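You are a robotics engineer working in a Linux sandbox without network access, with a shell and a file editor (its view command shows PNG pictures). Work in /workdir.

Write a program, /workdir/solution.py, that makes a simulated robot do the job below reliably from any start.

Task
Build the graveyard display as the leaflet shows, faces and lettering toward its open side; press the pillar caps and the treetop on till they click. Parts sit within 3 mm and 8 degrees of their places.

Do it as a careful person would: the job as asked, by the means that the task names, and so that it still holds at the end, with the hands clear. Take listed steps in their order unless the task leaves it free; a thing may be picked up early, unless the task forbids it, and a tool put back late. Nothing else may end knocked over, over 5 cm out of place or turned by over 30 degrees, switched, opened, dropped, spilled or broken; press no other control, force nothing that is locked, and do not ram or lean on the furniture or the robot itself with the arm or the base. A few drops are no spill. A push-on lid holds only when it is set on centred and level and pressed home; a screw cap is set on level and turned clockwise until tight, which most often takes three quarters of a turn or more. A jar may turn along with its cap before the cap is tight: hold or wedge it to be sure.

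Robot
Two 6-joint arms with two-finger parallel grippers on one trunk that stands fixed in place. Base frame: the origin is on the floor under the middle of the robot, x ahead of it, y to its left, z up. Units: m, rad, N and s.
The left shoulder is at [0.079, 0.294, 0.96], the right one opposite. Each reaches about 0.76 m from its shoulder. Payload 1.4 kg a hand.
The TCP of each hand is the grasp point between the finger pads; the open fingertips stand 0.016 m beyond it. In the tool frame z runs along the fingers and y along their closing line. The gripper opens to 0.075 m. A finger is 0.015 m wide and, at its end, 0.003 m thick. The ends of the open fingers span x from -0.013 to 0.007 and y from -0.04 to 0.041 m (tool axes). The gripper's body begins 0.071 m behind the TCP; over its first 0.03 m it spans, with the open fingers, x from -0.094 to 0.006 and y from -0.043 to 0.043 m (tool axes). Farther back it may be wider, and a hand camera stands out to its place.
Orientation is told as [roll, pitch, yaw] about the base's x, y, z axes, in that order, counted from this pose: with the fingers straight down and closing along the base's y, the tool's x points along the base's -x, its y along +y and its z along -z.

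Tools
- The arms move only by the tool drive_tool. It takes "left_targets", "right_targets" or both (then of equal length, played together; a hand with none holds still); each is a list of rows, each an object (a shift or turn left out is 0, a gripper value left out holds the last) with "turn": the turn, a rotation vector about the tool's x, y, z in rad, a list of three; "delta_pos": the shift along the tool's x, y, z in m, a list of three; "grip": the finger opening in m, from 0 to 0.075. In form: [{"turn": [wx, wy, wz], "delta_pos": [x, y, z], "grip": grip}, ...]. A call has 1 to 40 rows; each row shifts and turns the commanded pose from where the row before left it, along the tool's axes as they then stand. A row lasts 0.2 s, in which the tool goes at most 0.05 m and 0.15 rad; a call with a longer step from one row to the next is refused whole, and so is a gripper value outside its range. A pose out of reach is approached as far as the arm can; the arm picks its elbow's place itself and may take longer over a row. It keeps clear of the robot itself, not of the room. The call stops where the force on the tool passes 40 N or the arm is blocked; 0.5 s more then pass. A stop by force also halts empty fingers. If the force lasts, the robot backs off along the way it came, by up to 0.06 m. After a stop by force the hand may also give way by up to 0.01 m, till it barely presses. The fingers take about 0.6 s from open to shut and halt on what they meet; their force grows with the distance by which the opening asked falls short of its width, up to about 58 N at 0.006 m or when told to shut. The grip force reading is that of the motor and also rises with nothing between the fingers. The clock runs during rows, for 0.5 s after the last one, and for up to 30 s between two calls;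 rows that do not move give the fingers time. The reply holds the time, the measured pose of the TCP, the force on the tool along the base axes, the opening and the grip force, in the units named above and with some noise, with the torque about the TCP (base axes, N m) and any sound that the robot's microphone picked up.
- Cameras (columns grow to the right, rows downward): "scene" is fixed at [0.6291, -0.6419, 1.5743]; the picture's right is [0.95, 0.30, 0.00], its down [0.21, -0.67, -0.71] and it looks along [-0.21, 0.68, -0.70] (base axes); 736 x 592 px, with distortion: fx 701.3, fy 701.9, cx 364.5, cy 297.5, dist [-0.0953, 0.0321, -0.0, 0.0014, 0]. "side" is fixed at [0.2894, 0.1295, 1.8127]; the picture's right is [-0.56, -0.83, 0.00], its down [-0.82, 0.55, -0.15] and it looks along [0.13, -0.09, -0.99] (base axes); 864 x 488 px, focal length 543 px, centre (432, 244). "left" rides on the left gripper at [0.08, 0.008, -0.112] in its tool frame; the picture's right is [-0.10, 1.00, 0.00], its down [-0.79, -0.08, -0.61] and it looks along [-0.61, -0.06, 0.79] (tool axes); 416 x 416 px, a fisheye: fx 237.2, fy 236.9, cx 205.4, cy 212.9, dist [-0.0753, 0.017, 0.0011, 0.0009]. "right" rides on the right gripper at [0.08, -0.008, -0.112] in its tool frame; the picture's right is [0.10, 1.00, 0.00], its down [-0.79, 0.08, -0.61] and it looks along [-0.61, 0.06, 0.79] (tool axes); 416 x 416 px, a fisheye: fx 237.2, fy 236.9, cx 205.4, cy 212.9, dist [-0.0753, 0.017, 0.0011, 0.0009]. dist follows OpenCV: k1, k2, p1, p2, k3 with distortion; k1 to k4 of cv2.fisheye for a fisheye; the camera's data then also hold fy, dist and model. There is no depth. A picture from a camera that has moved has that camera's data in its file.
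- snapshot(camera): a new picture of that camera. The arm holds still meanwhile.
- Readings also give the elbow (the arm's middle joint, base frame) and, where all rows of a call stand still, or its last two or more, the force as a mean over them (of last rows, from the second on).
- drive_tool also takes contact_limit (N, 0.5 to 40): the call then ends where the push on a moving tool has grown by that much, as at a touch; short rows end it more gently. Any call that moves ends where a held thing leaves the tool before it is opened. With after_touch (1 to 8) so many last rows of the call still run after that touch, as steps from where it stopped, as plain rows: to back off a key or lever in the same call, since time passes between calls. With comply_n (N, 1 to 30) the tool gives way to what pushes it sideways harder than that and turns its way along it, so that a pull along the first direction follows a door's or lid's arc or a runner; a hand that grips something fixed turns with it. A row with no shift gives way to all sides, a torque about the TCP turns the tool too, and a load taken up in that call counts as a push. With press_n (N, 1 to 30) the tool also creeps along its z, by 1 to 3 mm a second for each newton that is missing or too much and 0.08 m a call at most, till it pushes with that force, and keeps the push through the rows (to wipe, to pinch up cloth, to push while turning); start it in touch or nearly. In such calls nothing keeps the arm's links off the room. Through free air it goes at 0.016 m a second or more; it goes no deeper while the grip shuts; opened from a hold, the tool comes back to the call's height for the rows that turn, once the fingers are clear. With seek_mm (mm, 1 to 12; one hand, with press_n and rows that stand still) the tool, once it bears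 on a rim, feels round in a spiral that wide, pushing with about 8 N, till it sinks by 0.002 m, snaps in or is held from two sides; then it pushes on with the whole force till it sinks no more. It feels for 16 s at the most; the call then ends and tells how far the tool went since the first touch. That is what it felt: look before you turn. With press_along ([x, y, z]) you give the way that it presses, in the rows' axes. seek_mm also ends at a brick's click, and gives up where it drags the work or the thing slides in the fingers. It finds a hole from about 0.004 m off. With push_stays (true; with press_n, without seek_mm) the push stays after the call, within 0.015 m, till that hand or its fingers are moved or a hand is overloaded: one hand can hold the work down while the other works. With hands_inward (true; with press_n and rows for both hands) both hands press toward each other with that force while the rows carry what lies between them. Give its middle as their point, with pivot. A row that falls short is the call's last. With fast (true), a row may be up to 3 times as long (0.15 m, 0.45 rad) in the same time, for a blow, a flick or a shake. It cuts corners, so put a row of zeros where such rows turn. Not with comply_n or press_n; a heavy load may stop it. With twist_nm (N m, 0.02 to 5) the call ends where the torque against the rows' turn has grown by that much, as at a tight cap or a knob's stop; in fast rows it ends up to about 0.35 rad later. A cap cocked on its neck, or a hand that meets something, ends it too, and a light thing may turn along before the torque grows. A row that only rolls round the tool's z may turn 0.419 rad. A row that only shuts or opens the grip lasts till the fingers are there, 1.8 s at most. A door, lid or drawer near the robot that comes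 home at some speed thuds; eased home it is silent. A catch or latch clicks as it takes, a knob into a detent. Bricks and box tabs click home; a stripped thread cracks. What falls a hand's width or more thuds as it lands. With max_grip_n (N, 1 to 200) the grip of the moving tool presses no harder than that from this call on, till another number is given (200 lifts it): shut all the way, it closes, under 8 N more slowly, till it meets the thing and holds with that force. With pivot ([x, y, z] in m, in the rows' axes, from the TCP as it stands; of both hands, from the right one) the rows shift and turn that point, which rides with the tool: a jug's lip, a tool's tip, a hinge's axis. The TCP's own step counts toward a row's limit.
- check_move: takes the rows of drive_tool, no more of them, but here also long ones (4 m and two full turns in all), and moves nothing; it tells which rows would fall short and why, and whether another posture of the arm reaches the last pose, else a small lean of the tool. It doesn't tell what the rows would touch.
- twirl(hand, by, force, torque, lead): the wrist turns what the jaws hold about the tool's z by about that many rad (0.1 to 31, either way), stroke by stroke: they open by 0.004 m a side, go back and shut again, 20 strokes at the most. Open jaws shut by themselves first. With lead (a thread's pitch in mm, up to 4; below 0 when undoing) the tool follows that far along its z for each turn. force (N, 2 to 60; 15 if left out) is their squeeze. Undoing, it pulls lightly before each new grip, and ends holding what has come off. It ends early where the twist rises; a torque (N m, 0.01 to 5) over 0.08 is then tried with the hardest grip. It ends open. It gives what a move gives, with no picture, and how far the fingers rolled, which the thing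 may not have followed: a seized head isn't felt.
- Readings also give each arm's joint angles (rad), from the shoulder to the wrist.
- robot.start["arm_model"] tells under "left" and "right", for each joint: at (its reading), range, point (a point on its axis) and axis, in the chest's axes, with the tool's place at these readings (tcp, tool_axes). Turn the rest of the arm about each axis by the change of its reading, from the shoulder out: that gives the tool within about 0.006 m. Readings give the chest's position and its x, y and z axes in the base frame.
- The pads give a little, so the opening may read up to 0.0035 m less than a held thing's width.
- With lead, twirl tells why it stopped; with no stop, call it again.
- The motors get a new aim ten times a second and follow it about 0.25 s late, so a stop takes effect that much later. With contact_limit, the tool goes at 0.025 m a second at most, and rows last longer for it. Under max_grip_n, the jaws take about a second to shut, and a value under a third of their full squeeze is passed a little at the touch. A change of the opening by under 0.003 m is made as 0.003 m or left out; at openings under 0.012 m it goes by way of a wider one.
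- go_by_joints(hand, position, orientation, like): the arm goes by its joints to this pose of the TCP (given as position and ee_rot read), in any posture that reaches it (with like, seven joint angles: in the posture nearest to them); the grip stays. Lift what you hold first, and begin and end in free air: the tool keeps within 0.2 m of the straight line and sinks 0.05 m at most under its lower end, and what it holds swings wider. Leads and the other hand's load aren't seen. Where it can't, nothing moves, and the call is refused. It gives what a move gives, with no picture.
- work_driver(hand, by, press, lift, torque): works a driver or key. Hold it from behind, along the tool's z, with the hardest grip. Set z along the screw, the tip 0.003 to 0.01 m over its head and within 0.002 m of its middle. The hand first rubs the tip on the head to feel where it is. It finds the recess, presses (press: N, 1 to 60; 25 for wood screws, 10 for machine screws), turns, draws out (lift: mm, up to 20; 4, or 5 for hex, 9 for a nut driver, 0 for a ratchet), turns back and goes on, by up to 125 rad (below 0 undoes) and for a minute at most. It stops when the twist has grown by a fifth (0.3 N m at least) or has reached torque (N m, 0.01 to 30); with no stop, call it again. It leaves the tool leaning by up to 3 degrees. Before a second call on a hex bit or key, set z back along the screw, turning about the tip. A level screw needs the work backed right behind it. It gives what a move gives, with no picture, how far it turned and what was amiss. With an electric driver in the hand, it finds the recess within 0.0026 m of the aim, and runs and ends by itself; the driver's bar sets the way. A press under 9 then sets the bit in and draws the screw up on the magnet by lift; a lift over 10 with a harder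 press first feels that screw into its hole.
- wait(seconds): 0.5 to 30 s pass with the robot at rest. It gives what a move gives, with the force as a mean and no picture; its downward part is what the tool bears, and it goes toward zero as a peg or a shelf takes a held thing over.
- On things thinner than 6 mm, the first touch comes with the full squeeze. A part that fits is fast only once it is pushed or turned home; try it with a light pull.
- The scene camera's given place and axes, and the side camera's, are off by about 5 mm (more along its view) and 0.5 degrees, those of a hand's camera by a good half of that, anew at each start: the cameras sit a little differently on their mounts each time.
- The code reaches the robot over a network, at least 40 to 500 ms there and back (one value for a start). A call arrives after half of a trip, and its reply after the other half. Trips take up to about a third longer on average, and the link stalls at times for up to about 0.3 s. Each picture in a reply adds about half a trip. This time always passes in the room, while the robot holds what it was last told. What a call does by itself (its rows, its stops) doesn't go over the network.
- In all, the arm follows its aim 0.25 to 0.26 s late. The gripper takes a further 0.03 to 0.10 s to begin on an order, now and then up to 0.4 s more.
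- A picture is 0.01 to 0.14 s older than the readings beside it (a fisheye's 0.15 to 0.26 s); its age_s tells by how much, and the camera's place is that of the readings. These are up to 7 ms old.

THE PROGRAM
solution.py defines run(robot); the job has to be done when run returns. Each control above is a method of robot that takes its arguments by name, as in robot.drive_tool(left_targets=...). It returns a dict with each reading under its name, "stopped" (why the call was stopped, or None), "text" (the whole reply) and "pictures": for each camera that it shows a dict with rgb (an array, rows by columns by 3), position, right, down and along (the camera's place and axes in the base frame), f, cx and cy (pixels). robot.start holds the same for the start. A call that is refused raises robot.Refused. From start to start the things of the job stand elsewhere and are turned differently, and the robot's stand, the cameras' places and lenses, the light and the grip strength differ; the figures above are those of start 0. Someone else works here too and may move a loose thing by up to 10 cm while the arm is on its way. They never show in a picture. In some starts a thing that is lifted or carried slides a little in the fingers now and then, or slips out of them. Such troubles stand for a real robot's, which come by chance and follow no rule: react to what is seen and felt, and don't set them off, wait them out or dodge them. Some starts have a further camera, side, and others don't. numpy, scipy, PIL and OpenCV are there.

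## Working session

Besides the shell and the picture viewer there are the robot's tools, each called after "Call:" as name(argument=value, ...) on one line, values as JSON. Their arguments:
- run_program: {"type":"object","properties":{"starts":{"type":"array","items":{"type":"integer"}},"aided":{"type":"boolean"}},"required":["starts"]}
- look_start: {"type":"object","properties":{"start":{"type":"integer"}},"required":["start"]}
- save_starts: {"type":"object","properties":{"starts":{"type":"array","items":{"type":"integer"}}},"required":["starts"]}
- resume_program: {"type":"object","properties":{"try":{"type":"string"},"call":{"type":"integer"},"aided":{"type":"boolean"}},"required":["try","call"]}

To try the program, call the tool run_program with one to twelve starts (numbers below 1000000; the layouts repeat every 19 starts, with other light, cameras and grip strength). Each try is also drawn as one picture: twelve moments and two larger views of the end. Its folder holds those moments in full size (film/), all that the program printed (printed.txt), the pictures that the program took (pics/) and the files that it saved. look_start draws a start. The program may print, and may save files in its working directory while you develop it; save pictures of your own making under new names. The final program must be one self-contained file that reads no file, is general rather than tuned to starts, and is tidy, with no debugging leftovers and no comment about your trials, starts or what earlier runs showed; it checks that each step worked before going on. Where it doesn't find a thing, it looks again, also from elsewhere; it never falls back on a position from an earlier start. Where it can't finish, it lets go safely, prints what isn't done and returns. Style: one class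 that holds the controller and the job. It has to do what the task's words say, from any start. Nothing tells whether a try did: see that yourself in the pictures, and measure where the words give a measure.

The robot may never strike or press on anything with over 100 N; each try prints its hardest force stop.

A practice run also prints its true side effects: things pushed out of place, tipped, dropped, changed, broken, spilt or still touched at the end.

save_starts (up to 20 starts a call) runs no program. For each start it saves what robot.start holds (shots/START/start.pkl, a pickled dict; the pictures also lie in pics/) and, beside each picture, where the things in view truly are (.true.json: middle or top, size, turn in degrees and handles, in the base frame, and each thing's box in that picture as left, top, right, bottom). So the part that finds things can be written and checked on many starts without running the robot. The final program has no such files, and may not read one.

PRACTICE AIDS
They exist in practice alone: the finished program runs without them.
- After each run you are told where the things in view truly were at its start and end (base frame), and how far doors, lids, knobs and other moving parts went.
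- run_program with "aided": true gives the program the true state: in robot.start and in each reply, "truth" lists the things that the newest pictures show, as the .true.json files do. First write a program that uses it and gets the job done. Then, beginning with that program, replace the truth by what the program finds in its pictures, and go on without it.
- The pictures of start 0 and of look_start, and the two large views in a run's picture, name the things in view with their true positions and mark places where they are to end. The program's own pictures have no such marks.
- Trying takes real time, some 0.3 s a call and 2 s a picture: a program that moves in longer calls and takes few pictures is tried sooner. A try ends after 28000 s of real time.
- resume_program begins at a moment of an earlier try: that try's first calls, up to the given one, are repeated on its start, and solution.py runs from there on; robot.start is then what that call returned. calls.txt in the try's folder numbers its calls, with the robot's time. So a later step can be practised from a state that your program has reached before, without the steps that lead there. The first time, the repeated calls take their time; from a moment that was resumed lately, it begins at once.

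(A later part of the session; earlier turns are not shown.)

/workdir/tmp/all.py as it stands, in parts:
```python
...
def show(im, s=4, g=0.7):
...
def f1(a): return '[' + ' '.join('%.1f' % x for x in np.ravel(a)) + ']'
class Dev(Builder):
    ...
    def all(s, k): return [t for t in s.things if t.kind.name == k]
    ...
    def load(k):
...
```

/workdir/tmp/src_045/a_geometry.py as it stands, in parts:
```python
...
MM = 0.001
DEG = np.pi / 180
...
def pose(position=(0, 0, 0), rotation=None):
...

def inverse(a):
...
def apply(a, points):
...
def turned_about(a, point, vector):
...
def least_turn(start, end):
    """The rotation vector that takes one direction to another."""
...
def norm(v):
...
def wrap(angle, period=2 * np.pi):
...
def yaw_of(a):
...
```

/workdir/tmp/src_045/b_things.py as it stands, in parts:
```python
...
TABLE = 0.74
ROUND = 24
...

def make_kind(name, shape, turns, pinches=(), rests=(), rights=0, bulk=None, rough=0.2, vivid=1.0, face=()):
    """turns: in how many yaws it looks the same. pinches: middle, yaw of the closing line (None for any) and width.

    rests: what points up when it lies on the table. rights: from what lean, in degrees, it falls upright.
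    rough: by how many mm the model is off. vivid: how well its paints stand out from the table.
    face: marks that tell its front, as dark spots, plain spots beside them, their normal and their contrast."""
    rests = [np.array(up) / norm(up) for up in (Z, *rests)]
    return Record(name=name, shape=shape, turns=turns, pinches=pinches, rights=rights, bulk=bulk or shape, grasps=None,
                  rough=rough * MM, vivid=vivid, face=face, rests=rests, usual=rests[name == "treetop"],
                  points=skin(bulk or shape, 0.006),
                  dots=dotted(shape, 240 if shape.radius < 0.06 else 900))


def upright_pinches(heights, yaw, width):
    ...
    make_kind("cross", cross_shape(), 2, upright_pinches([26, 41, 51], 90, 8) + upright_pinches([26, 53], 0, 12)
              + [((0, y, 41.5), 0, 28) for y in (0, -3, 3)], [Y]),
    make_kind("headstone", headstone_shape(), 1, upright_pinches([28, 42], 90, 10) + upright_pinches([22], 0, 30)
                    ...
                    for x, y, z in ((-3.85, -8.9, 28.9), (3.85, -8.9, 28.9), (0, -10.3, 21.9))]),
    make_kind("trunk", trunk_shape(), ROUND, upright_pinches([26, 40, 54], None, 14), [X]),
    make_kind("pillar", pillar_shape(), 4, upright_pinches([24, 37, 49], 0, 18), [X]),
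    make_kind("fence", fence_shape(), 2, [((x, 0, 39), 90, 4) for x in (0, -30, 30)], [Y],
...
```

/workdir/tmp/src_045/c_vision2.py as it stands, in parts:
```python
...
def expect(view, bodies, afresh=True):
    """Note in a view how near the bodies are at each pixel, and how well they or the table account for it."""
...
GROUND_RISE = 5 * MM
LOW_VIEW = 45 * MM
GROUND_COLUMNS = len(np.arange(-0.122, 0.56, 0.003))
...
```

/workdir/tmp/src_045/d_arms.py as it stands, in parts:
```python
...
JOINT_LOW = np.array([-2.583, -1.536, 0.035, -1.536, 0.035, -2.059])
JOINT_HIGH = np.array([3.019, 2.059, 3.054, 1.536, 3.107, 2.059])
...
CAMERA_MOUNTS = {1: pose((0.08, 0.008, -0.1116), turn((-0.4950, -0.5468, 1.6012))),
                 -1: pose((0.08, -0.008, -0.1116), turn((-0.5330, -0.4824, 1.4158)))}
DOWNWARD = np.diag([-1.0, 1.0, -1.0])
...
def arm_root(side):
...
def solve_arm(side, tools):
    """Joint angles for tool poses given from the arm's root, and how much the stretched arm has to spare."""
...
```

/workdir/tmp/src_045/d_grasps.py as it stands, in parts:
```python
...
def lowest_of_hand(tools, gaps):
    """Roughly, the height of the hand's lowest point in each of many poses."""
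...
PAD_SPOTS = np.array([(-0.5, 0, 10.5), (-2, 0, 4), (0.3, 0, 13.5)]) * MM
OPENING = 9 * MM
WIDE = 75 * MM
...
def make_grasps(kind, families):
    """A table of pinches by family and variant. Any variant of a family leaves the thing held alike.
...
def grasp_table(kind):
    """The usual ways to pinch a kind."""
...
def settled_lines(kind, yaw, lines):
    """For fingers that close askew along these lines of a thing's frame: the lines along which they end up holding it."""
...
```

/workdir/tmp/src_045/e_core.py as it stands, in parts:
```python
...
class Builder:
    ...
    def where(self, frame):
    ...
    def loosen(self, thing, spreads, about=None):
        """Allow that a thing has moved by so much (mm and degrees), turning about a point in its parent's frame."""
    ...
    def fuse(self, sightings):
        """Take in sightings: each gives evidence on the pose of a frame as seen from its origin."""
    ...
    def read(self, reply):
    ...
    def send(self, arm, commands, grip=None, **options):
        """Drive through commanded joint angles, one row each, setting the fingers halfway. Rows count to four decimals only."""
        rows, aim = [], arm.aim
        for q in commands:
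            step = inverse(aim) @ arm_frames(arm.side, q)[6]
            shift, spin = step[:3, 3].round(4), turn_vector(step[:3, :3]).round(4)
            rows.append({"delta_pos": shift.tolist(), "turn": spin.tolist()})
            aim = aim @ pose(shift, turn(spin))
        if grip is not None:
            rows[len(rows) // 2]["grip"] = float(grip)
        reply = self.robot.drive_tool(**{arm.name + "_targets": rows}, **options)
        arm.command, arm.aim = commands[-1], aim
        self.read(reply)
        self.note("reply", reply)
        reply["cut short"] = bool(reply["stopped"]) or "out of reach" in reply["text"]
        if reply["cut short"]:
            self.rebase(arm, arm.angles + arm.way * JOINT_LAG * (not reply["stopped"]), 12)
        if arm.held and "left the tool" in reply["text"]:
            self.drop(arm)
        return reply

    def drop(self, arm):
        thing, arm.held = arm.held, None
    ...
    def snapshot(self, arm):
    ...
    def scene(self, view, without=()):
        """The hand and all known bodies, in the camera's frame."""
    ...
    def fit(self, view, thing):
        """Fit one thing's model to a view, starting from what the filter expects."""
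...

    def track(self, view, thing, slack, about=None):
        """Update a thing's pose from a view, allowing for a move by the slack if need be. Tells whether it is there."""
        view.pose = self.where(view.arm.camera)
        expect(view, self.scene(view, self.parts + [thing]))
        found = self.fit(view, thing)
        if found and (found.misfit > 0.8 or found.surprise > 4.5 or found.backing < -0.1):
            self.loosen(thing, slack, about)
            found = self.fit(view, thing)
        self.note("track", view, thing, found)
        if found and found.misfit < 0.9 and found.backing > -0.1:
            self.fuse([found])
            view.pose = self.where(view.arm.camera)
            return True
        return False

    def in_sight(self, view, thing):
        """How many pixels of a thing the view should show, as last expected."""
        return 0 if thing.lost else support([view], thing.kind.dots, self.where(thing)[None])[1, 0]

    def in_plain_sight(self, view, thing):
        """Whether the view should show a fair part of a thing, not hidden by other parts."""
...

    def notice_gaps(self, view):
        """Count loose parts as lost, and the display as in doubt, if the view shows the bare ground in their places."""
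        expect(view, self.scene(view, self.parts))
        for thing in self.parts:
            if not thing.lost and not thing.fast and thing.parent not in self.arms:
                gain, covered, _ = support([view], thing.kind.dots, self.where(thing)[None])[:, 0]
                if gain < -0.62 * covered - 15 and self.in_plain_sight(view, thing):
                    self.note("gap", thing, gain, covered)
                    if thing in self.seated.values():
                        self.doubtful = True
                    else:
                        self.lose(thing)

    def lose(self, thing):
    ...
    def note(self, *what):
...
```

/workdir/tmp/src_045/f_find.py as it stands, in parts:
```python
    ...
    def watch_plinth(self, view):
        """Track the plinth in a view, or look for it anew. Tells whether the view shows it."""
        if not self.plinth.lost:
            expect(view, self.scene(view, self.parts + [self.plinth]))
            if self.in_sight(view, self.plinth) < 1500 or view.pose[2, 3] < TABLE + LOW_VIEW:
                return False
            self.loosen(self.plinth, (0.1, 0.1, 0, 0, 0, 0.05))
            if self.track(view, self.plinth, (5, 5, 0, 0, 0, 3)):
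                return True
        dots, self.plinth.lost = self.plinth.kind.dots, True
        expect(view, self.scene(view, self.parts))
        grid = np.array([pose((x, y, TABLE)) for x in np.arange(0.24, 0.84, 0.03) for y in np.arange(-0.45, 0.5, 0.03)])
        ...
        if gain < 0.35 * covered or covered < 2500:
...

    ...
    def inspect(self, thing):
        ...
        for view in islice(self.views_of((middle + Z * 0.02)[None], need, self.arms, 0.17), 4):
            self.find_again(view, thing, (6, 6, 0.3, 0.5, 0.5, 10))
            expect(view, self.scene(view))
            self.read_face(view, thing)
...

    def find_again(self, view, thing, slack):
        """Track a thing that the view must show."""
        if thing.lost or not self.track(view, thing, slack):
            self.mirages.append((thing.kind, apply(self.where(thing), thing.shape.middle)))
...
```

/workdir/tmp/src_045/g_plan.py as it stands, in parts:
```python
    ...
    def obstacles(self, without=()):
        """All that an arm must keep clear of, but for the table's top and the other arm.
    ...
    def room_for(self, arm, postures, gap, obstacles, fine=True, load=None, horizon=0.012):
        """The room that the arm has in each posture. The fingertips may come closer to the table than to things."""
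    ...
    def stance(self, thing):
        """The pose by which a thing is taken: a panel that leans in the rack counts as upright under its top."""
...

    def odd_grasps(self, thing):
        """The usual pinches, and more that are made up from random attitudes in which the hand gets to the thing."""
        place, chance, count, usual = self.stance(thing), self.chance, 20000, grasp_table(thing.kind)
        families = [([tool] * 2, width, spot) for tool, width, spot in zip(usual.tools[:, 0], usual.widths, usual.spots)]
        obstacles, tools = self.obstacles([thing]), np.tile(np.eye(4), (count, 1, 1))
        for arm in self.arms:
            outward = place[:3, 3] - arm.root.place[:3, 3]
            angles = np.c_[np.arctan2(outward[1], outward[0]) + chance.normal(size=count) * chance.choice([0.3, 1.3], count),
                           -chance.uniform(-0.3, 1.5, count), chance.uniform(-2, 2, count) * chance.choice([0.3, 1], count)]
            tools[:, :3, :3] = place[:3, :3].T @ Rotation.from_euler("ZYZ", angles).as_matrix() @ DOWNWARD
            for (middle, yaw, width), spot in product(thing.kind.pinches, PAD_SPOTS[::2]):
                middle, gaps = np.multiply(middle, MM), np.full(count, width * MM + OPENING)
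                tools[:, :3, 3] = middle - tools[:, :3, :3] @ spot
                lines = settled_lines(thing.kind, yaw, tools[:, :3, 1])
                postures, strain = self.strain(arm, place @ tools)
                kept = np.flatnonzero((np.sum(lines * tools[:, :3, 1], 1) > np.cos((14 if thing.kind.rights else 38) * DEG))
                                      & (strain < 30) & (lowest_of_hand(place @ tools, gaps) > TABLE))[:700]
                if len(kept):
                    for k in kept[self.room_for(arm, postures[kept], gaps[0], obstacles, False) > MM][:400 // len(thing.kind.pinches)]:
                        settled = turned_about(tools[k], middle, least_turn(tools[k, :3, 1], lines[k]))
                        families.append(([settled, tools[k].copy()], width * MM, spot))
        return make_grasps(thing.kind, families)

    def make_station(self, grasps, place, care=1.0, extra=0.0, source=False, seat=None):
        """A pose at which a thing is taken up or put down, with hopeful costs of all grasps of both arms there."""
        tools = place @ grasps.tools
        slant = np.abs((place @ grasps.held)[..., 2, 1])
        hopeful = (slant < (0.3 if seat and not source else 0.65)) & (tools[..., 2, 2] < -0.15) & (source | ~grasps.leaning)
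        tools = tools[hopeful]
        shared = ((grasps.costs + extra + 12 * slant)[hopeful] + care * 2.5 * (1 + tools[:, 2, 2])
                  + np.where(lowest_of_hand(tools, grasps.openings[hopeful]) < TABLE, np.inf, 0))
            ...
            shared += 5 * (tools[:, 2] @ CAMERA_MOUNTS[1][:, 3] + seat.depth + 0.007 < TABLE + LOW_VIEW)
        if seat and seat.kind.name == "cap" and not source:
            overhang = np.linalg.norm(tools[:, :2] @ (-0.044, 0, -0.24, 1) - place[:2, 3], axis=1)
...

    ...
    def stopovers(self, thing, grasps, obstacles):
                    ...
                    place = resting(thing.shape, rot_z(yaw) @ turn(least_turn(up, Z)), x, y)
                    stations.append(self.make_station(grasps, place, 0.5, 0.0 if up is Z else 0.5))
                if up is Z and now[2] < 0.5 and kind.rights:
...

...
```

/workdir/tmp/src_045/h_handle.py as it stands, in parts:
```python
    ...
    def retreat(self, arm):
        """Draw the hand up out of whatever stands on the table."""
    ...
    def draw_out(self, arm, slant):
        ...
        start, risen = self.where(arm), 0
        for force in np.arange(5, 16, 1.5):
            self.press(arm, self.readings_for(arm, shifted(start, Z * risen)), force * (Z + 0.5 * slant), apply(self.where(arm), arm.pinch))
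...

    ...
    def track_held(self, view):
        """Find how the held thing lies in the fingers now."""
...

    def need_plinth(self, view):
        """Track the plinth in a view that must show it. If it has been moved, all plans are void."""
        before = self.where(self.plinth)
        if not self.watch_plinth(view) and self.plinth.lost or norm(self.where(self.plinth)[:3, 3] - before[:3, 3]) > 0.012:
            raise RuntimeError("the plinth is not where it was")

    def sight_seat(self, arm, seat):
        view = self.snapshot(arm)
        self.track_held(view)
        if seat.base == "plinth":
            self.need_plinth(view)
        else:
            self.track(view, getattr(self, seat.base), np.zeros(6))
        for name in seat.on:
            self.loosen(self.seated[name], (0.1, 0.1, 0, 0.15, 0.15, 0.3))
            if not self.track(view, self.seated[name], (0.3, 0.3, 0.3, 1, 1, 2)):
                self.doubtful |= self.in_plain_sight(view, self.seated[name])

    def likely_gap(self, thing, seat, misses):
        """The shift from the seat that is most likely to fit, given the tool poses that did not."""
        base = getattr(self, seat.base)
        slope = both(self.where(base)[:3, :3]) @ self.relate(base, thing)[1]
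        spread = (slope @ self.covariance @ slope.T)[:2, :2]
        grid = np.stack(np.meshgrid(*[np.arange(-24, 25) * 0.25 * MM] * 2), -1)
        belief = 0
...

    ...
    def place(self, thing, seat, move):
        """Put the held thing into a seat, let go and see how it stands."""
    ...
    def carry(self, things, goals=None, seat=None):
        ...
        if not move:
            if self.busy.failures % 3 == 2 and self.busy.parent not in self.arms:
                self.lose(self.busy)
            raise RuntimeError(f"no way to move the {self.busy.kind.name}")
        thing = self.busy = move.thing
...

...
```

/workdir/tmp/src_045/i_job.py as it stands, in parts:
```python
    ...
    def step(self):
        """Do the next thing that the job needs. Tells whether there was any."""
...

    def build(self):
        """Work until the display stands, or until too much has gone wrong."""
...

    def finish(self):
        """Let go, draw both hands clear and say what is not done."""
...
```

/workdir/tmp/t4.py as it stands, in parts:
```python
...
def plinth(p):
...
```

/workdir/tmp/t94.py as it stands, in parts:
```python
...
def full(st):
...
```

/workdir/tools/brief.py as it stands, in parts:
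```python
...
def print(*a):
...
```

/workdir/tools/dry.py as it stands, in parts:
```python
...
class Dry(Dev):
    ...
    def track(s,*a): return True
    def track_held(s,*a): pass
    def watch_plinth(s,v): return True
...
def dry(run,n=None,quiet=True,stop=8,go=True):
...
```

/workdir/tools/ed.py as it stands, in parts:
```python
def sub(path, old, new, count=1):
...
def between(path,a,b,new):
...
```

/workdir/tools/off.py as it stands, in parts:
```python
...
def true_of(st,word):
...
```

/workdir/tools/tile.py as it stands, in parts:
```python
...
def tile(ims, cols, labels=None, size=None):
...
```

View /workdir/tmp/a.png

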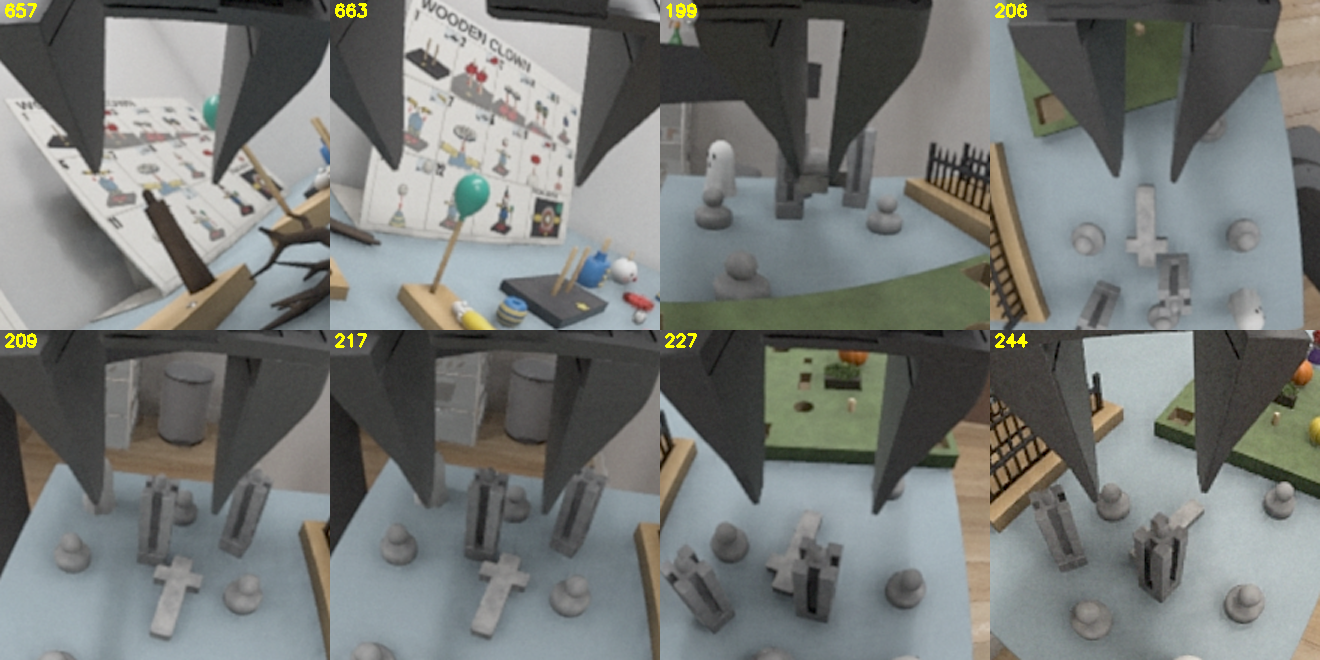

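```bash
cd /workdir && sed -n 1,115p src/d_arms.py | grep -v '^$' | head -100
```

```text
# ---------------------------------------------------------------- the arms
JOINT_LOW = np.array([-2.583, -1.536, 0.035, -1.536, 0.035, -2.059])
JOINT_HIGH = np.array([3.019, 2.059, 3.054, 1.536, 3.107, 2.059])
JOINT_READINGS = [0, 1, 3, 4, 5, 6]
JOINT_LAG = np.array([4.3, 18.0, 9.0, 10.5, 8.8, 7.6]) * 1e-3
JOINT_PLAY = np.array([2.7, 1.5, 1.5, 1.5, 1.5, 1.5]) * 1e-3
AIM_NOISE = np.diag(np.repeat([0.5 * MM, 0.0025], 3) ** 2)
UPPER_ARM, FOREARM, ELBOW_BEND = 0.264, np.hypot(0.245, 0.06), np.arctan2(0.06, 0.245)
WRIST_TO_TOOL = np.array([0.044, 0, 0.1664])
LINKS = np.array([pose(offset) for offset in ((0, 0, 0), (0.02, 0, 0), (0, 0, UPPER_ARM), (-0.06, 0, 0.245),
                                              (0, 0, 0.074), (0, 0, 0), WRIST_TO_TOOL)])
JOINT_AXES = np.array([2, 1, 1, 1, 0, 2])
JOINT_STIFFNESS = np.array([80.0, 80.0, 75.0, 10.0, 10.0, 10.0])
LINK_MASSES = [(1, (0, 0, 0.13), 1.2), (2, (-0.05, 0, 0.12), 0.9), (3, (0, 0, 0.06), 0.4), (4, (0, 0, 0.03), 0.35),
               (5, (0.005, 0, 0.07), 0.7)]
CAMERA_MOUNTS = {1: pose((0.08, 0.008, -0.1116), turn((-0.4950, -0.5468, 1.6012))),
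                 -1: pose((0.08, -0.008, -0.1116), turn((-0.5330, -0.4824, 1.4158)))}
DOWNWARD = np.diag([-1.0, 1.0, -1.0])
# What lies between a joint's reading and its true angle, in mrad, as mean and spread: wander with the
# posture, offset, sag per N m, play against the last motion, and play taken up by the wrist's weight.
FLAW_MEANS = np.r_[np.zeros(12), 0.74, 0, 5, 6, -2.7, -0.8, -0.1, -0.4, -1.2, -0.8, 2.2, 0.9, 0.7] * 1e-3
FLAW_SPREADS = np.r_[0.6, 0.6, 0.7, 1.5, 1.5, 1.5, 7, 9, 9, 40, 25, 40, 0.3, 0.7, 1.4, 6, 0.9, 0.5, 0.4, 0.6, 0.8, 0.8,
                     1, 0.7, 0.7] * 1e-3
# How far a joint trails its command, in mrad: friction at no load and per N m, and sag per N m of the three pitch joints.
FRICTION = np.array([(4.3, 4.5, 3.5, 10.3, 8.3, 7.6), (0, 1.32, 1.1, 0.5, 4, 0)]) * 1e-3
LAG_MEANS = np.r_[np.ones(6), -0.3e-3, -0.55e-3, -2e-3]
LAG_SPREADS = np.r_[np.full(6, 0.13), 0.2e-3, 0.4e-3, 3e-3]
def arm_root(side):
    return pose((0.06, 0.3 * side, 0.96))
def arm_frames(side, q):
    """The frames of the six joints and of the tool, from the arm's root, for one or many sets of angles."""
    angles = (np.asarray(q) - [0, 0, 0, 0, np.pi / 2, 0]) * [-side, 1, 1, 1, -side, -side]
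    frames = np.broadcast_to(LINKS, angles.shape[:-1] + LINKS.shape).copy()
    joints, i, j = np.arange(6), (JOINT_AXES + 1) % 3, (JOINT_AXES + 2) % 3
    frames[..., joints, i, i] = frames[..., joints, j, j] = np.cos(angles)
    frames[..., joints, j, i], frames[..., joints, i, j] = np.sin(angles), -np.sin(angles)
    for k in range(1, 7):
        frames[..., k, :, :] = frames[..., k - 1, :, :] @ frames[..., k, :, :]
    return frames
def joint_axes(side, frames):
    return np.array([-side * UP, frames[1, :3, 1], frames[2, :3, 1], frames[3, :3, 1], -side * frames[4, :3, 0],
                     -side * frames[5, :3, 2]])
def arm_jacobian(side, frames):
    axes = joint_axes(side, frames)
    return np.vstack([np.cross(axes, frames[6, :3, 3] - frames[:6, :3, 3]).T, axes.T])
def solve_arm(side, tools):
    """Joint angles for tool poses given from the arm's root, and how much the stretched arm has to spare."""
    turns = tools[..., :3, :3]
    wrist = tools[..., :3, 3] - turns @ WRIST_TO_TOOL
    bearing = np.arctan2(wrist[..., 1], wrist[..., 0])
    c, s = np.cos(bearing)[..., None], np.sin(bearing)[..., None]
    ahead, across = c * turns[..., 0, :] + s * turns[..., 1, :], c * turns[..., 1, :] - s * turns[..., 0, :]
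    swing = np.arcsin(np.clip(-across[..., 2], -1, 1))
    pitch = np.arctan2(ahead[..., 2], turns[..., 2, 2]) % (2 * np.pi)
    roll = np.arctan2(across[..., 0], across[..., 1])
    x = np.hypot(wrist[..., 0], wrist[..., 1]) - 0.02 - 0.074 * np.sin(pitch)
    y = wrist[..., 2] - 0.074 * np.cos(pitch)
    span = np.hypot(x, y)
    bend = np.arccos(np.clip((span ** 2 - UPPER_ARM ** 2 - FOREARM ** 2) / (2 * UPPER_ARM * FOREARM), -1, 1))
    shoulder = np.arctan2(x, y) - np.arctan2(FOREARM * np.sin(bend), UPPER_ARM + FOREARM * np.cos(bend))
    q = np.stack([-side * bearing, shoulder, bend + ELBOW_BEND, pitch - shoulder - bend - ELBOW_BEND,
                  np.pi / 2 - side * swing, -side * roll], -1)
    return q, UPPER_ARM + FOREARM - span
def joint_loads(side, q):
    frames = arm_frames(side, q)
    moments = np.zeros((6, 3))
    for link, centre, mass in LINK_MASSES:
        moments[:link + 1] += 9.81 * mass * (apply(frames[link], centre) - frames[:link + 1, :3, 3])
    axes = joint_axes(side, frames)
    return moments[:, 0] * axes[:, 1] - moments[:, 1] * axes[:, 0]
def flaw_table(side, q, way):
    """The matrix that turns an arm's flaws into errors of its joint angles."""
    load = joint_loads(side, q)
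    return np.hstack([np.eye(6), np.eye(6), np.diag(load)[:, 1:5], np.diag(way), np.diag(np.tanh(load / 0.03))[:, 3:]])
def lag_table(side, q, way):
    """The matrix that turns an arm's lags into the lead that each joint's command needs."""
    load = joint_loads(side, q)
    return np.hstack([np.diag(way * (FRICTION[0] + FRICTION[1] * np.abs(load))), np.diag(load)[:, 1:4]])
def hand_turn(bearing, tilt):
    """A hand that points down, then is tilted so that its fingers reach out toward the bearing."""
    return rot_z(bearing) @ rot_y(-tilt) @ DOWNWARD
def lever(offset):
    """The matrix that carries a nudge about one point over to a point this far from it."""
    out = np.eye(6)
    out[:3, 3:] = -skew(offset)
    return out
def both(rotation):
    return np.kron(np.eye(2), rotation)
```

```bash
cd /workdir && cat > tmp/t130.py <<'E'
exec(open('/workdir/tools/dry.py').read().split("if __name__")[0])
s=load('045_start102',655); arm=s.arms[1]
t=s.all('trunk')[0]; P=s.where(t); print(f1(P[:3,3]*1e3), f1(arm.root.place[:3,3]*1e3), 'dist',norm((P[:3,3]-arm.root.place[:3,3])[:2]), arm.flaws[6:12].round(3))
root=arm_root(-1)
# max horizontal reach of fingertip pad spot vs tilt, roll, height (nominal)
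for z in (0.775,0.79,0.80):
  for roll in (0,30,60,90,180):
    row=[]
    for tilt in range(45,96,5):
        best=0
        rs=np.arange(0.6,0.82,0.001)
        R=Rotation.from_euler('ZYZ',[0,-tilt*DEG,roll*DEG]).as_matrix()@DOWNWARD
        T=np.tile(np.eye(4),(len(rs),1,1)); T[:,:3,:3]=R; T[:,:3,3]=np.c_[0.06+rs,np.full(len(rs),-0.3),np.full(len(rs),z)]-R@PAD_SPOTS[0]
        q,spare=solve_arm(-1,inverse(root)@T); ok=(spare>0.0005)&np.all((q>JOINT_LOW+.03)&(q<JOINT_HIGH-.03),1)
        low=lowest_of_hand(T,np.full(len(T),0.03))[0]-TABLE
        row.append('%3.0f%s'%(rs[ok].max()*1e3 if ok.any() else 0,'*' if low<0 else ' '))
    print(z,'roll %3d'%roll,' '.join(row))
print(DOWNWARD, JOINT_LOW, JOINT_HIGH)
for k in (7,9):
    for x in true_of(k,'pillar')+true_of(k,'trunk')+true_of(k,'cross'): c=np.array(x['centre']); print(k,x['name'],c,x['yaw'],'%.3f'%min(np.hypot(c[0]-.06,c[1]-.3),np.hypot(c[0]-.06,c[1]+.3)))
E
python tmp/t130.py
```

```text
/workdir/runs/045_start102/state_0655.pkl
[813.9 -175.6 744.0] [58.9 -299.3 961.0] dist 0.7650742675058959 [ 0.01  0.    0.   -0.01  0.03 -0.03]
0.775 roll   0 681  699  716  730  743* 753* 760* 765* 767* 766* 762*
0.775 roll  30 685  703  719  733  744  754* 761* 765* 766* 764* 759*
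0.775 roll  60 696  712  727  739  749  756  761  763* 762* 758* 751*
0.775 roll  90 711  725  737  747  755  760  762  761  757  750* 740*
0.775 roll 180   0    0    0*   0*   0*   0*   0*   0*   0*   0*   0*
0.79 roll   0 680  699  716  731  744  754* 762* 768* 771* 770* 767*
0.79 roll  30 684  702  719  733  745  755  763* 768* 770* 768* 764*
0.79 roll  60 696  712  727  740  750  758  764  767  766* 763* 757*
0.79 roll  90 711  726  738  749  757  762  765  765  762  756  747 
0.79 roll 180   0    0    0    0    0*   0*   0*   0*   0*   0*   0*
0.8 roll   0 680  698  715  731  744  755  764* 769* 773* 773* 770*
0.8 roll  30 684  702  719  733  746  756  764  769* 772* 771* 767*
0.8 roll  60 695  712  727  740  751  760  765  769  769  766* 760*
0.8 roll  90 711  726  739  750  758  764  767  767  765  759  750 
0.8 roll 180   0    0    0    0    0    0*   0*   0*   0*   0*   0*
[[-1.  0.  0.]
 [ 0.  1.  0.]
 [ 0.  0. -1.]] [-2.58 -1.54  0.04 -1.54  0.04 -2.06] [3.02 2.06 3.05 1.54 3.11 2.06]
7 stone pillar [0.35 0.06 0.77] 129.0 0.379
7 stone pillar [0.54 0.31 0.77] -75.0 0.477
7 stone pillar [ 0.5  -0.08  0.77] -39.0 0.488
7 stone pillar [0.38 0.1  0.77] 14.0 0.372
7 tree trunk [ 0.81 -0.17  0.78] -45.0 0.761
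7 stone cross [ 0.77 -0.14  0.77] -45.0 0.730
9 stone pillar [0.44 0.21 0.77] 154.0 0.393
9 stone pillar [0.53 0.18 0.77] 24.0 0.488
9 stone pillar [0.8  0.23 0.77] 28.0 0.747
9 stone pillar [0.49 0.23 0.77] -103.0 0.437
9 tree trunk [ 0.65 -0.24  0.78] -90.0 0.593
9 stone cross [ 0.65 -0.19  0.77] -90.0 0.600
```

```bash
cd /workdir && cat > tmp/t131.py <<'E'
exec(open('/workdir/tools/dry.py').read().split("if __name__")[0])
def scan(s,t,arm,zs,spot):
    P=s.where(t); out=P[:3,3]-arm.root.place[:3,3]; b=np.arctan2(out[1],out[0]); obs=s.obstacles([t])
    print(t.kind.name,f1(P[:3,3]*1e3),'dist %.1f'%(norm(out[:2])*1e3),'yaw-bearing %.0f'%((yaw_of(P)-b)/DEG))
    for z in zs:
        for roll in (-30,-15,0,15,30):
            row=[]
            for tilt in range(64,86,2):
                R=Rotation.from_euler('ZYZ',[b,-tilt*DEG,roll*DEG]).as_matrix()@DOWNWARD
                T=pose(apply(P,Z*z*MM),R)@pose(-np.array(spot)*MM)
                q,spare=solve_arm(arm.side,inverse(arm.root.place)@T); 
                room=s.room_for(arm,q[None],0.02,obs)[0] if spare>0 else np.nan
                row.append('%3.0f/%-3.0f'%(spare*1e3,room*1e3) if spare>0 and room>-.003 else '   .   ')
            print('z',z,'roll %3d'%roll,' '.join(row))
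s=load('045_start102',655); s.busy=None; scan(s,s.all('trunk')[0],s.arms[1],(57.5,64.5),(4.5,0,11.5))
s=dry('fixed9',go=False); t=max(s.all('pillar'),key=lambda t:s.where(t)[0,3]); s.busy=None; scan(s,t,s.arms[0],(49,53.5),(4.5,0,10.5))
print(f1(s.where(s.leaflet)[:3,3]*1e3))
E
python tmp/t131.py; ls shots/9/pics
```

```text
/workdir/runs/045_start102/state_0655.pkl
trunk [813.9 -175.6 744.0] dist 765.1 yaw-bearing -54
z 57.5 roll -30    .       .       .       .       .       .      2/2      .       .       .       .   
z 57.5 roll -15    .       .       .       .       .       .       .       .       .       .       .   
z 57.5 roll   0    .       .       .       .       .       .       .       .       .       .       .   
z 57.5 roll  15    .       .       .       .       .       .      1/1      .       .       .       .   
z 57.5 roll  30    .       .       .       .       .       .      2/3     4/6     6/1      .       .   
z 64.5 roll -30    .       .       .       .       .       .      2/8     5/4     7/-1     .       .   
z 64.5 roll -15    .       .       .       .       .       .      2/3     5/-2     .       .       .   
z 64.5 roll   0    .       .       .       .       .       .      2/3     5/-3     .       .       .   
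z 64.5 roll  15    .       .       .       .       .       .      2/8     5/2     7/-3     .       .   
z 64.5 roll  30    .       .       .       .       .       .      2/8     5/12    7/8     9/3    10/-2 
pillar [805.9 231.7 740.0] dist 747.4 yaw-bearing 22
z 49 roll -30    .       .       .       .       .       .       .       .       .       .       .   
z 49 roll -15    .       .       .       .       .       .       .       .       .       .       .   
z 49 roll   0    .       .       .       .       .       .       .       .       .       .       .   
z 49 roll  15    .       .       .       .       .       .       .       .       .       .       .   
z 49 roll  30    .       .       .       .       .       .       .       .       .       .       .   
z 53.5 roll -30    .       .       .       .       .       .       .       .       .       .       .   
z 53.5 roll -15    .       .       .       .       .       .       .       .       .       .       .   
z 53.5 roll   0    .       .       .       .       .       .       .       .       .       .       .   
z 53.5 roll  15    .       .       .       .       .       .       .       .       .       .       .   
z 53.5 roll  30    .       .       .       .       .       .       .       .       .       .       .   
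[752.5 -7.9 740.0]
000_left.json
000_left.png
000_left.true.json
000_right.json
000_right.png
000_right.true.json
000_scene.json
000_scene.png
000_scene.true.json
000_side.json
000_side.png
000_side.true.json
```

Call:
look_start(start=9)

```text
t: 0.0
left_position: [0.2555, 0.4716, 0.9577]
left_ee_rot: [0.009, 0.007, 0.003]
left_ft_force: [0.2, 0.2, 0.0]
left_ft_torque: [0.0, 0.01, 0.03]
left_finger_gap: 0.0749
left_grip_force: 0.1
left_joint angles: [-0.616, 0.091, 0.0, 1.82, 1.23, 1.581, -0.613]
left_elbow: [0.096, 0.325, 1.2229]
right_position: [0.3162, -0.1123, 0.9586]
right_ee_rot: [0.002, -0.015, 0.005]
right_ft_force: [-0.8, -0.3, 0.7]
right_ft_torque: [0.0, -0.03, 0.0]
right_finger_gap: 0.0749
right_grip_force: 0.0
right_joint angles: [0.564, 0.304, 0.0, 1.555, 1.269, 1.578, 0.557]
right_elbow: [0.144, -0.2469, 1.2121]
chest position: [-0.0, -0.0001, 0.96]
chest axes: [[1.0, 0.0, 0.0], [0.0, 1.0, 0.0], [0.0, 0.0, 1.0]]
pictures: runs/046_start9/pics/000_scene.png, runs/046_start9/pics/000_right.png, runs/046_start9/pics/000_left.png, runs/046_start9/pics/000_side.png
```

View /workdir/shots/9/pics/000_side.png

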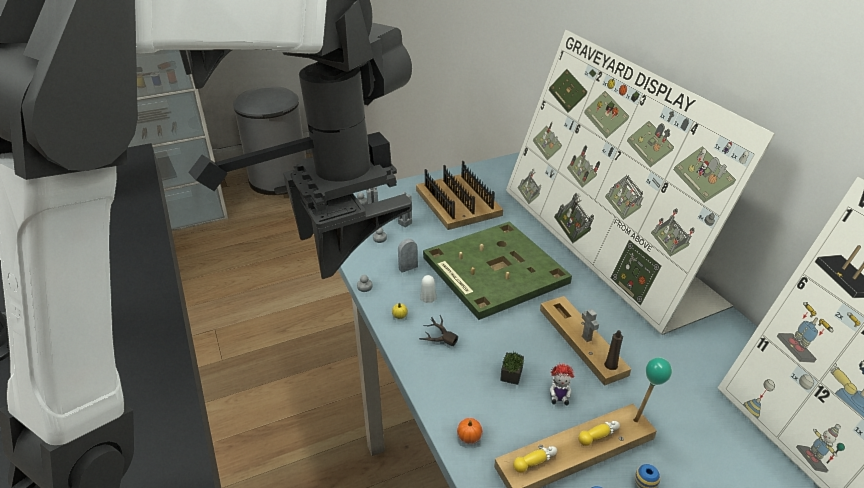

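```bash
cd /workdir && cat >> tmp/t131.py <<'E'
arm=s.arms[0]; P=s.where(t); out=P[:3,3]-arm.root.place[:3,3]; b=np.arctan2(out[1],out[0])
names=['beam','furn']+[x.kind.name for x in s.things if x is not t and not x.lost]
for z,tilt,roll,db in ((53.5,68,0,0),(53.5,70,20,0),(53.5,70,-20,0),(62,72,0,0),(62,74,0,-8),(62,74,0,8)):
    T=pose(apply(P,Z*z*MM),Rotation.from_euler('ZYZ',[b+db*DEG,-tilt*DEG,roll*DEG]).as_matrix()@DOWNWARD)@pose(-np.array((4.5,0,10.5))*MM)
    q,spare=solve_arm(arm.side,inverse(arm.root.place)@T)
    print(z,tilt,roll,db,'%.1f'%(spare*1e3),'own %.0f'%(s.room_for(arm,q[None],.03,[])[0]*1e3),[(n,round(float(r)*1e3)) for n,o in zip(names,s.obstacles([t])) for r in s.room_for(arm,q[None],.03,[o]) if r<s.room_for(arm,q[None],.03,[])[0]-1e-4])
for x in s.things: print(x.kind.name,f1(s.where(x)[:2,3]*1e3),end='; ')
E
python tmp/t131.py | tail -8
```

```text
[752.5 -7.9 740.0]
53.5 68 0 0 2.4 own 9 [('rack', -6), ('leaflet', -5), ('fence', -15), ('fence', 8)]
53.5 70 20 0 7.2 own 5 [('rack', -10), ('leaflet', -2), ('fence', -16)]
53.5 70 -20 0 7.2 own 11 [('rack', -4), ('leaflet', -11), ('fence', 1), ('fence', 4)]
62 72 0 0 11.1 own 6 [('rack', -8), ('leaflet', -3), ('fence', -13)]
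62 74 0 -8 12.7 own 1 [('rack', -14), ('leaflet', 1), ('fence', -7)]
62 74 0 8 12.6 own 1 [('rack', -14), ('leaflet', -6), ('fence', -13)]
rack [648.0 202.5]; stand [650.7 -187.7]; leaflet [752.5 -7.9]; plinth [615.0 0.2]; yellow pumpkin [439.1 -36.2]; orange pumpkin [436.2 -265.8]; mound [531.2 -200.3]; cross [650.7 -195.2]; headstone [492.0 61.1]; doll [569.4 -254.2]; ghost [492.7 -16.0]; trunk [650.7 -249.5]; pillar [442.0 205.9]; pillar [490.1 222.1]; pillar [533.9 179.9]; pillar [805.9 231.7]; fence [648.0 202.5]; fence [686.2 202.4]; fence [609.8 202.6]; cap [412.5 45.8]; cap [477.6 155.3]; cap [540.2 221.5]; cap [484.6 273.1]; treetop [486.6 -122.3]; 
```

```bash
cd /workdir && cat > tmp/t132.py <<'E'
exec(open('/workdir/tools/dry.py').read().split("if __name__")[0])
s=dry('fixed9',go=False); t=max(s.all('pillar'),key=lambda t:s.where(t)[0,3]); s.busy=t; t.failures=2
arm=s.arms[0]; P=s.where(t); out=P[:3,3]-arm.root.place[:3,3]; b=np.arctan2(out[1],out[0]); obs=s.obstacles([t]); rng=np.random.default_rng(0)
for z,spot,gap in ((49,(-.5,0,10.5),.034),(49,(4.5,0,11),.034),(53.5,(4.5,0,11),.034),(60,(4.5,0,11),.02)):
    n=40000; A=np.c_[rng.uniform(-30,25,n),rng.uniform(60,85,n),rng.uniform(-45,45,n)]
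    T=np.tile(np.eye(4),(n,1,1)); T[:,:3,:3]=Rotation.from_euler('ZYZ',np.c_[b+A[:,0]*DEG,-A[:,1]*DEG,A[:,2]*DEG]).as_matrix()@DOWNWARD
    T[:,:3,3]=apply(P,Z*z*MM)-T[:,:3,:3]@(np.array(spot)*MM)
    q,spare=solve_arm(arm.side,inverse(arm.root.place)@T); k=np.flatnonzero((spare>.001)&(lowest_of_hand(T,np.full(n,gap))>TABLE))[:6000]
    room=s.room_for(arm,q[k],gap,obs); print('z',z,spot,len(k))
    for lim in (10,20,30,45):
        j=np.flatnonzero(np.abs(A[k,2])<lim)
        if len(j): i=j[np.argmax(np.minimum(room[j],spare[k][j]+.001))]; L=P[:3,:3].T@T[k[i],:3,1]; print('   roll<',lim,A[k[i]].round(0),'room %.1f spare %.1f'%(room[i]*1e3,spare[k[i]]*1e3),'closing yaw %.0f lean %.0f'%(wrap(np.arctan2(L[1],L[0]),np.pi/2)/DEG,np.arcsin(L[2])/DEG))
E
python tmp/t132.py
```

```text
z 49 (-0.5, 0, 10.5) 3514
   roll< 10 [-1. 67. -3.] room -15.1 spare 1.0 closing yaw -25 lean 3
   roll< 20 [-17.  68. -19.] room 1.2 spare 1.3 closing yaw 43 lean 18
   roll< 30 [-22.  70. -27.] room 3.3 spare 2.2 closing yaw 35 lean 25
   roll< 45 [-30.  75. -44.] room 9.0 spare 7.5 closing yaw 24 lean 42
z 49 (4.5, 0, 11) 4598
   roll< 10 [-13.  69.  -8.] room 1.4 spare 1.2 closing yaw -39 lean 8
   roll< 20 [-13.  69.  -8.] room 1.4 spare 1.2 closing yaw -39 lean 8
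   roll< 30 [-25.  72. -30.] room 3.8 spare 4.3 closing yaw 32 lean 28
   roll< 45 [-30.  75. -40.] room 6.7 spare 8.0 closing yaw 25 lean 38
z 53.5 (4.5, 0, 11) 6000
   roll< 10 [-14.  70.  -6.] room 3.3 spare 2.9 closing yaw -39 lean 6
   roll< 20 [-21.  71. -17.] room 4.0 spare 2.5 closing yaw 40 lean 16
   roll< 30 [-27.  73. -29.] room 4.9 spare 5.6 closing yaw 32 lean 28
   roll< 45 [-30.  77. -42.] room 6.9 spare 10.9 closing yaw 26 lean 41
z 60 (4.5, 0, 11) 6000
   roll< 10 [-14.  71.  -7.] room 8.0 spare 6.5 closing yaw -39 lean 7
   roll< 20 [-21.  73. -19.] room 8.2 spare 7.2 closing yaw 41 lean 18
   roll< 30 [-27.  75. -28.] room 9.3 spare 8.2 closing yaw 33 lean 27
   roll< 45 [-30.  77. -40.] room 10.7 spare 11.3 closing yaw 27 lean 38
```

```bash
cd /workdir && PYTHONPATH=tools python - <<'E'
from ed import *
# low views
sub('c_vision2.py','LOW_VIEW = 45 * MM','LOW_VIEW, HIGH_VIEW = 70 * MM, 110 * MM')
sub('f_find.py','''        """Track the plinth in a view, or look for it anew. Tells whether the view shows it."""
        if not self.plinth.lost:
            expect(view, self.scene(view, self.parts + [self.plinth]))
            if self.in_sight(view, self.plinth) < 1500 or view.pose[2, 3] < TABLE + LOW_VIEW:
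                return False
            self.loosen(self.plinth, (0.1, 0.1, 0, 0, 0, 0.05))
            if self.track(view, self.plinth, (5, 5, 0, 0, 0, 3)):
                return True
''','''        """Track the plinth in a view or, if that is from high enough, look for it anew. Tells whether the view shows it."""
        height = view.pose[2, 3] - TABLE
        if not self.plinth.lost:
            expect(view, self.scene(view, self.parts + [self.plinth]))
            if self.in_sight(view, self.plinth) < 1500 or height < LOW_VIEW:
                return False
            self.loosen(self.plinth, (0.1, 0.1, 0, 0, 0, 0.05))
            if self.track(view, self.plinth, (5, 5, 0, 0, 0, 3)):
                return True
        if height < HIGH_VIEW:
            return False
''')
between('h_handle.py','    def need_plinth','    def likely_gap','''    def need_plinth(self, view):
        """Track the plinth in a view and tell whether it shows there. If it has been moved, all plans are void."""
        before = self.where(self.plinth)
        seen = self.watch_plinth(view)
        if self.plinth.lost or norm(self.where(self.plinth)[:3, 3] - before[:3, 3]) > 0.012:
            raise RuntimeError("the plinth is not where it was")
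        return seen

    def sight_seat(self, arm, seat):
        """Look at the held thing and at what is to carry it."""
        view = self.snapshot(arm)
        self.track_held(view)
        seen = self.need_plinth(view) if seat.base == "plinth" else self.track(view, getattr(self, seat.base), np.zeros(6))
        for name in seat.on:
            self.loosen(self.seated[name], (0.1, 0.1, 0, 0.15, 0.15, 0.3))
            if self.track(view, self.seated[name], (0.3, 0.3, 0.3, 1, 1, 2)):
                seen = True
            else:
                self.doubtful |= self.in_plain_sight(view, self.seated[name])
        if not seen and seat.base == "plinth":
            self.doubtful = True
            raise RuntimeError(f"the {seat.name}'s place is not in sight")

''')
# hidden things, second fits
between('e_core.py','    def track(self','    def in_sight','''    def track(self, view, thing, slack, about=None):
        """Update a thing's pose from a view, allowing for a move by the slack if need be. Tells whether it is there."""
        view.pose = self.where(view.arm.camera)
        expect(view, self.scene(view, [thing] if thing in self.parts and thing.parent is None else self.parts + [thing]))
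        found = self.fit(view, thing)
        amiss = found and (found.misfit > 0.8 or found.surprise > 4.5 or found.backing < -0.1)
        if amiss or found and thing in self.parts and found.backing < 0.25 * thing.kind.vivid:
            first, known = found, self.covariance.copy()
            self.loosen(thing, slack, about)
            found = self.fit(view, thing)
            if not amiss and not (found and found.backing > first.backing + 0.15):
                found, self.covariance = first, known
        self.note("track", view, thing, found)
        if found and found.misfit < 0.9 and found.backing > -0.1:
            self.fuse([found])
            view.pose = self.where(view.arm.camera)
            return True
        return False

''')
sub('e_core.py','''    def notice_gaps(self''','''    def screened(self, view, thing):
        """Whether other things hide most of what the hand leaves to be seen of a thing."""
        expect(view, [view.hand])
        unhindered = self.in_sight(view, thing)
        expect(view, self.scene(view, [thing]))
        return self.in_sight(view, thing) < 0.4 * unhindered

    def notice_gaps(self''')
sub('f_find.py','''        """Track a thing that the view must show."""
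        if thing.lost or not self.track(view, thing, slack):''','''        """Track a thing that the view must show, unless something is in the way."""
        if thing.lost or not (self.screened(view, thing) or self.track(view, thing, slack)):''')
sub('h_handle.py','''            self.drop(arm)
        for slack in ((1, 0.1, 3''','''            self.drop(arm)
        if self.screened(view, thing):
            return
        for slack in ((1, 0.1, 3''')
sub('f_find.py','''            self.find_again(view, thing, (6, 6, 0.3, 0.5, 0.5, 10))
            expect''','''            if self.screened(view, thing):
                continue
            self.find_again(view, thing, (6, 6, 0.3, 0.5, 0.5, 10))
            expect''')
# look for a thing anew after every second failure
sub('h_handle.py','''            if self.busy.failures % 3 == 2 and self.busy.parent not in self.arms:
                self.lose(self.busy)
''','')
between('i_job.py','    def build(self)','    def finish','''    def blame(self, thing):
        """Count a failure against a thing. After every second one a loose part is looked for anew."""
        thing.failures += 1
        thing.setbacks += 1
        if thing.failures % 2 == 0 and thing in self.parts and thing.parent not in self.arms and thing not in self.seated.values():
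            self.lose(thing)

    def build(self):
        """Work until the display stands, or until too much has gone wrong."""
        troubles, shaken = 0, False
        for _ in range(200):
            self.note("keep", "")
            try:
                if shaken:
                    shaken = False
                    for arm in self.arms:
                        self.retreat(arm)
                if not self.step():
                    break
            except Exception as trouble:
                self.note("trouble", trouble)
                troubles, shaken = troubles + 1, True
                if self.busy:
                    self.blame(self.busy)
                if troubles > 30:
                    break
        self.finish()

''')
# tips
sub('b_things.py','''rough=0.2, vivid=1.0, face=()):''','''rough=0.2, vivid=1.0, face=(), tips=()):''')
sub('b_things.py','''plain spots beside them, their normal and their contrast."""''','''plain spots beside them, their normal and their contrast.
    tips: pinches at its very top, for the pads' lower edges when the arm is stretched out level."""''')
sub('b_things.py','''face=face, rests=rests''','''face=face, tips=tips, rests=rests''')
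sub('b_things.py','''upright_pinches([26, 40, 54], None, 14), [X]),''','''upright_pinches([26, 40, 54], None, 14), [X],
              tips=[((0, 0, 57.5), None, 12.3), ((0, 0, 64.5), None, 5.6)]),''')
sub('b_things.py','''upright_pinches([24, 37, 49], 0, 18), [X]),''','''upright_pinches([24, 37, 49], 0, 18), [X],
              tips=[((0, 0, 53.5), 0, 18), ((0, 0, 53.5), 45, 25)]),''')
sub('b_things.py','''for y in (0, -3, 3)], [Y]),''','''for y in (0, -3, 3)], [Y], tips=[((0, 0, 53.5), 0, 12), ((0, 0, 53.5), 90, 8)]),''')
sub('d_grasps.py','''OPENING = 9 * MM''','''PAD_EDGE = np.array([4.5, 0, 11]) * MM
OPENING = 9 * MM''')
between('g_plan.py','    def odd_grasps','    def make_station','''    def odd_grasps(self, thing):
        """The usual pinches, and more that are made up from random attitudes in which the hand gets to the thing."""
        place, chance, count, kind, usual = self.stance(thing), self.chance, 20000, thing.kind, grasp_table(thing.kind)
        families = [([tool] * 2, width, spot) for tool, width, spot in zip(usual.tools[:, 0], usual.widths, usual.spots)]
        obstacles, tools = self.obstacles([thing]), np.tile(np.eye(4), (count, 1, 1))
        pinches = list(product(kind.pinches, PAD_SPOTS[:1 if kind.turns == ROUND and not kind.rights else 3:2]))
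        for arm, level in product(self.arms, (False, True)):
            outward = place[:3, 3] - arm.root.place[:3, 3]
            if level:
                angles = chance.normal((0, -1.28, 0), (0.2, 0.08, 0.15), (count, 3))
            else:
                angles = np.c_[chance.normal(size=count) * chance.choice([0.3, 1.3], count), -chance.uniform(-0.3, 1.5, count),
                               chance.uniform(-2, 2, count) * chance.choice([0.3, 1], count)]
            angles[:, 0] += np.arctan2(outward[1], outward[0])
            tools[:, :3, :3] = place[:3, :3].T @ Rotation.from_euler("ZYZ", angles).as_matrix() @ DOWNWARD
            for (middle, yaw, width), spot in product(kind.tips, [PAD_EDGE]) if level else pinches:
                middle, gaps = np.multiply(middle, MM), np.full(count, width * MM + OPENING)
                tools[:, :3, 3] = middle - tools[:, :3, :3] @ spot
                lines = settled_lines(kind, yaw, tools[:, :3, 1])
                postures, strain = self.strain(arm, place @ tools)
                kept = np.flatnonzero((np.sum(lines * tools[:, :3, 1], 1) > np.cos((14 if kind.rights or level else 38) * DEG))
                                      & ((tools[:, 2, 0] < -0.85) | (not level)) & (strain < 30)
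                                      & (lowest_of_hand(place @ tools, gaps) > TABLE))[:700]
                if len(kept):
                    for k in kept[self.room_for(arm, postures[kept], gaps[0], obstacles, False) > MM][:400 // len(kind.pinches)]:
                        settled = turned_about(tools[k], middle, least_turn(tools[k, :3, 1], lines[k]))
                        families.append(([settled, tools[k].copy()], width * MM, spot))
        return make_grasps(kind, families)

''')
sub('g_plan.py','''        if seat and seat.kind.name == "cap" and not source:''','''        if seat and seat.name == "treetop" and not source:
            shared += 5 * (np.linalg.norm(tools[:, :2] @ CAMERA_MOUNTS[1][:, 3] - place[:2, 3], axis=1) < 0.025)
        if seat and seat.kind.name == "cap" and not source:''')
sub('g_plan.py','''self.make_station(grasps, place, 0.5, 0.0 if up is Z else 0.5))''','''self.make_station(grasps, place, 0.5, 3.0 * (kind.name == "cross") if up is Z else 0.5))''')
sub('h_handle.py','for force in np.arange(5, 16, 1.5):','for force in np.arange(2, 16, 1.5):')
E
sed -i 's/    def track_held(s,\*a): pass/    def track_held(s,*a): pass\n    def screened(s,*a): return False/' tools/dry.py
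python tools/dry.py v 9 2>&1 | grep -v "^/work" | grep -i "pillar\|trouble\|built\|fixed\|Not" | cut -c1-160 | head -30; cat > tmp/t133.py <<'E'
exec(open('/workdir/tools/dry.py').read().split("if __name__")[0])
s=dry('045_start102',655,quiet=False)
E
python tmp/t133.py 2>&1 | head -8 | cut -c1-170
```

```text
147 PLAN t0 cpu20 back left pillar [442.0 205.9] left cost 0.9 to back left pillar tilts 20 20 w18 z49 lean False
155 PLAN t0 cpu21 back right pillar [490.1 222.1] left cost 2.3 to back right pillar tilts 40 40 w18 z49 lean False
162 PLAN t0 cpu22 front left pillar [533.9 179.9] left cost 0.6 to front left pillar tilts 10 10 w18 z37 lean False
169 TROUBLE no way to move the pillar
170 PLAN t0 cpu24 front right pillar [805.9 231.7] left cost 16.4 to [442.1 -227.1] tilts 70 70 w25 z54 lean True
177 PLAN t0 cpu25 front right pillar [442.5 -226.7] right cost 0.6 to front right pillar tilts 10 10 w18 z49 lean False
The graveyard display is built.
fixed9 moves 28 drags 1 cpu 32 {'no way to move the pillar:pillar': 1} [('headstone', 5), ('front right pillar', 16), ('right fence', 5), ('back right cap', 10)
655 PLAN t0 cpu1 trunk [813.9 -175.6] right cost 16.6 to trunk tilts 76 76 w6 z64 lean True
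662 PLAN t0 cpu3 back left pillar [351.9 55.6] left cost 0.8 to back left pillar tilts 20 20 w18 z49 lean False
670 PLAN t0 cpu4 back right pillar [379.4 104.8] right cost 1.4 to back right pillar tilts 30 30 w18 z49 lean False
681 PLAN t0 cpu5 front left pillar [652.0 -308.2] right cost 1.1 to front left pillar tilts 30 30 w18 z37 lean False
691 PLAN t0 cpu6 front right pillar [540.7 310.7] left cost 5.2 to front right pillar tilts 40 40 w18 z49 lean False
    left start [532.6 308.2 844.0] tilt 40 [0.05 0.51 1.87 0.13 1.85 0.36] held gap 18 own 30 [('leaflet', 14)]
    left goal [490.0 -176.4 841.2] tilt 40 [0.85 1.23 0.56 0.66 1.66 0.11] held gap 18 own 30 []
696 TROUBLE no clear route
```

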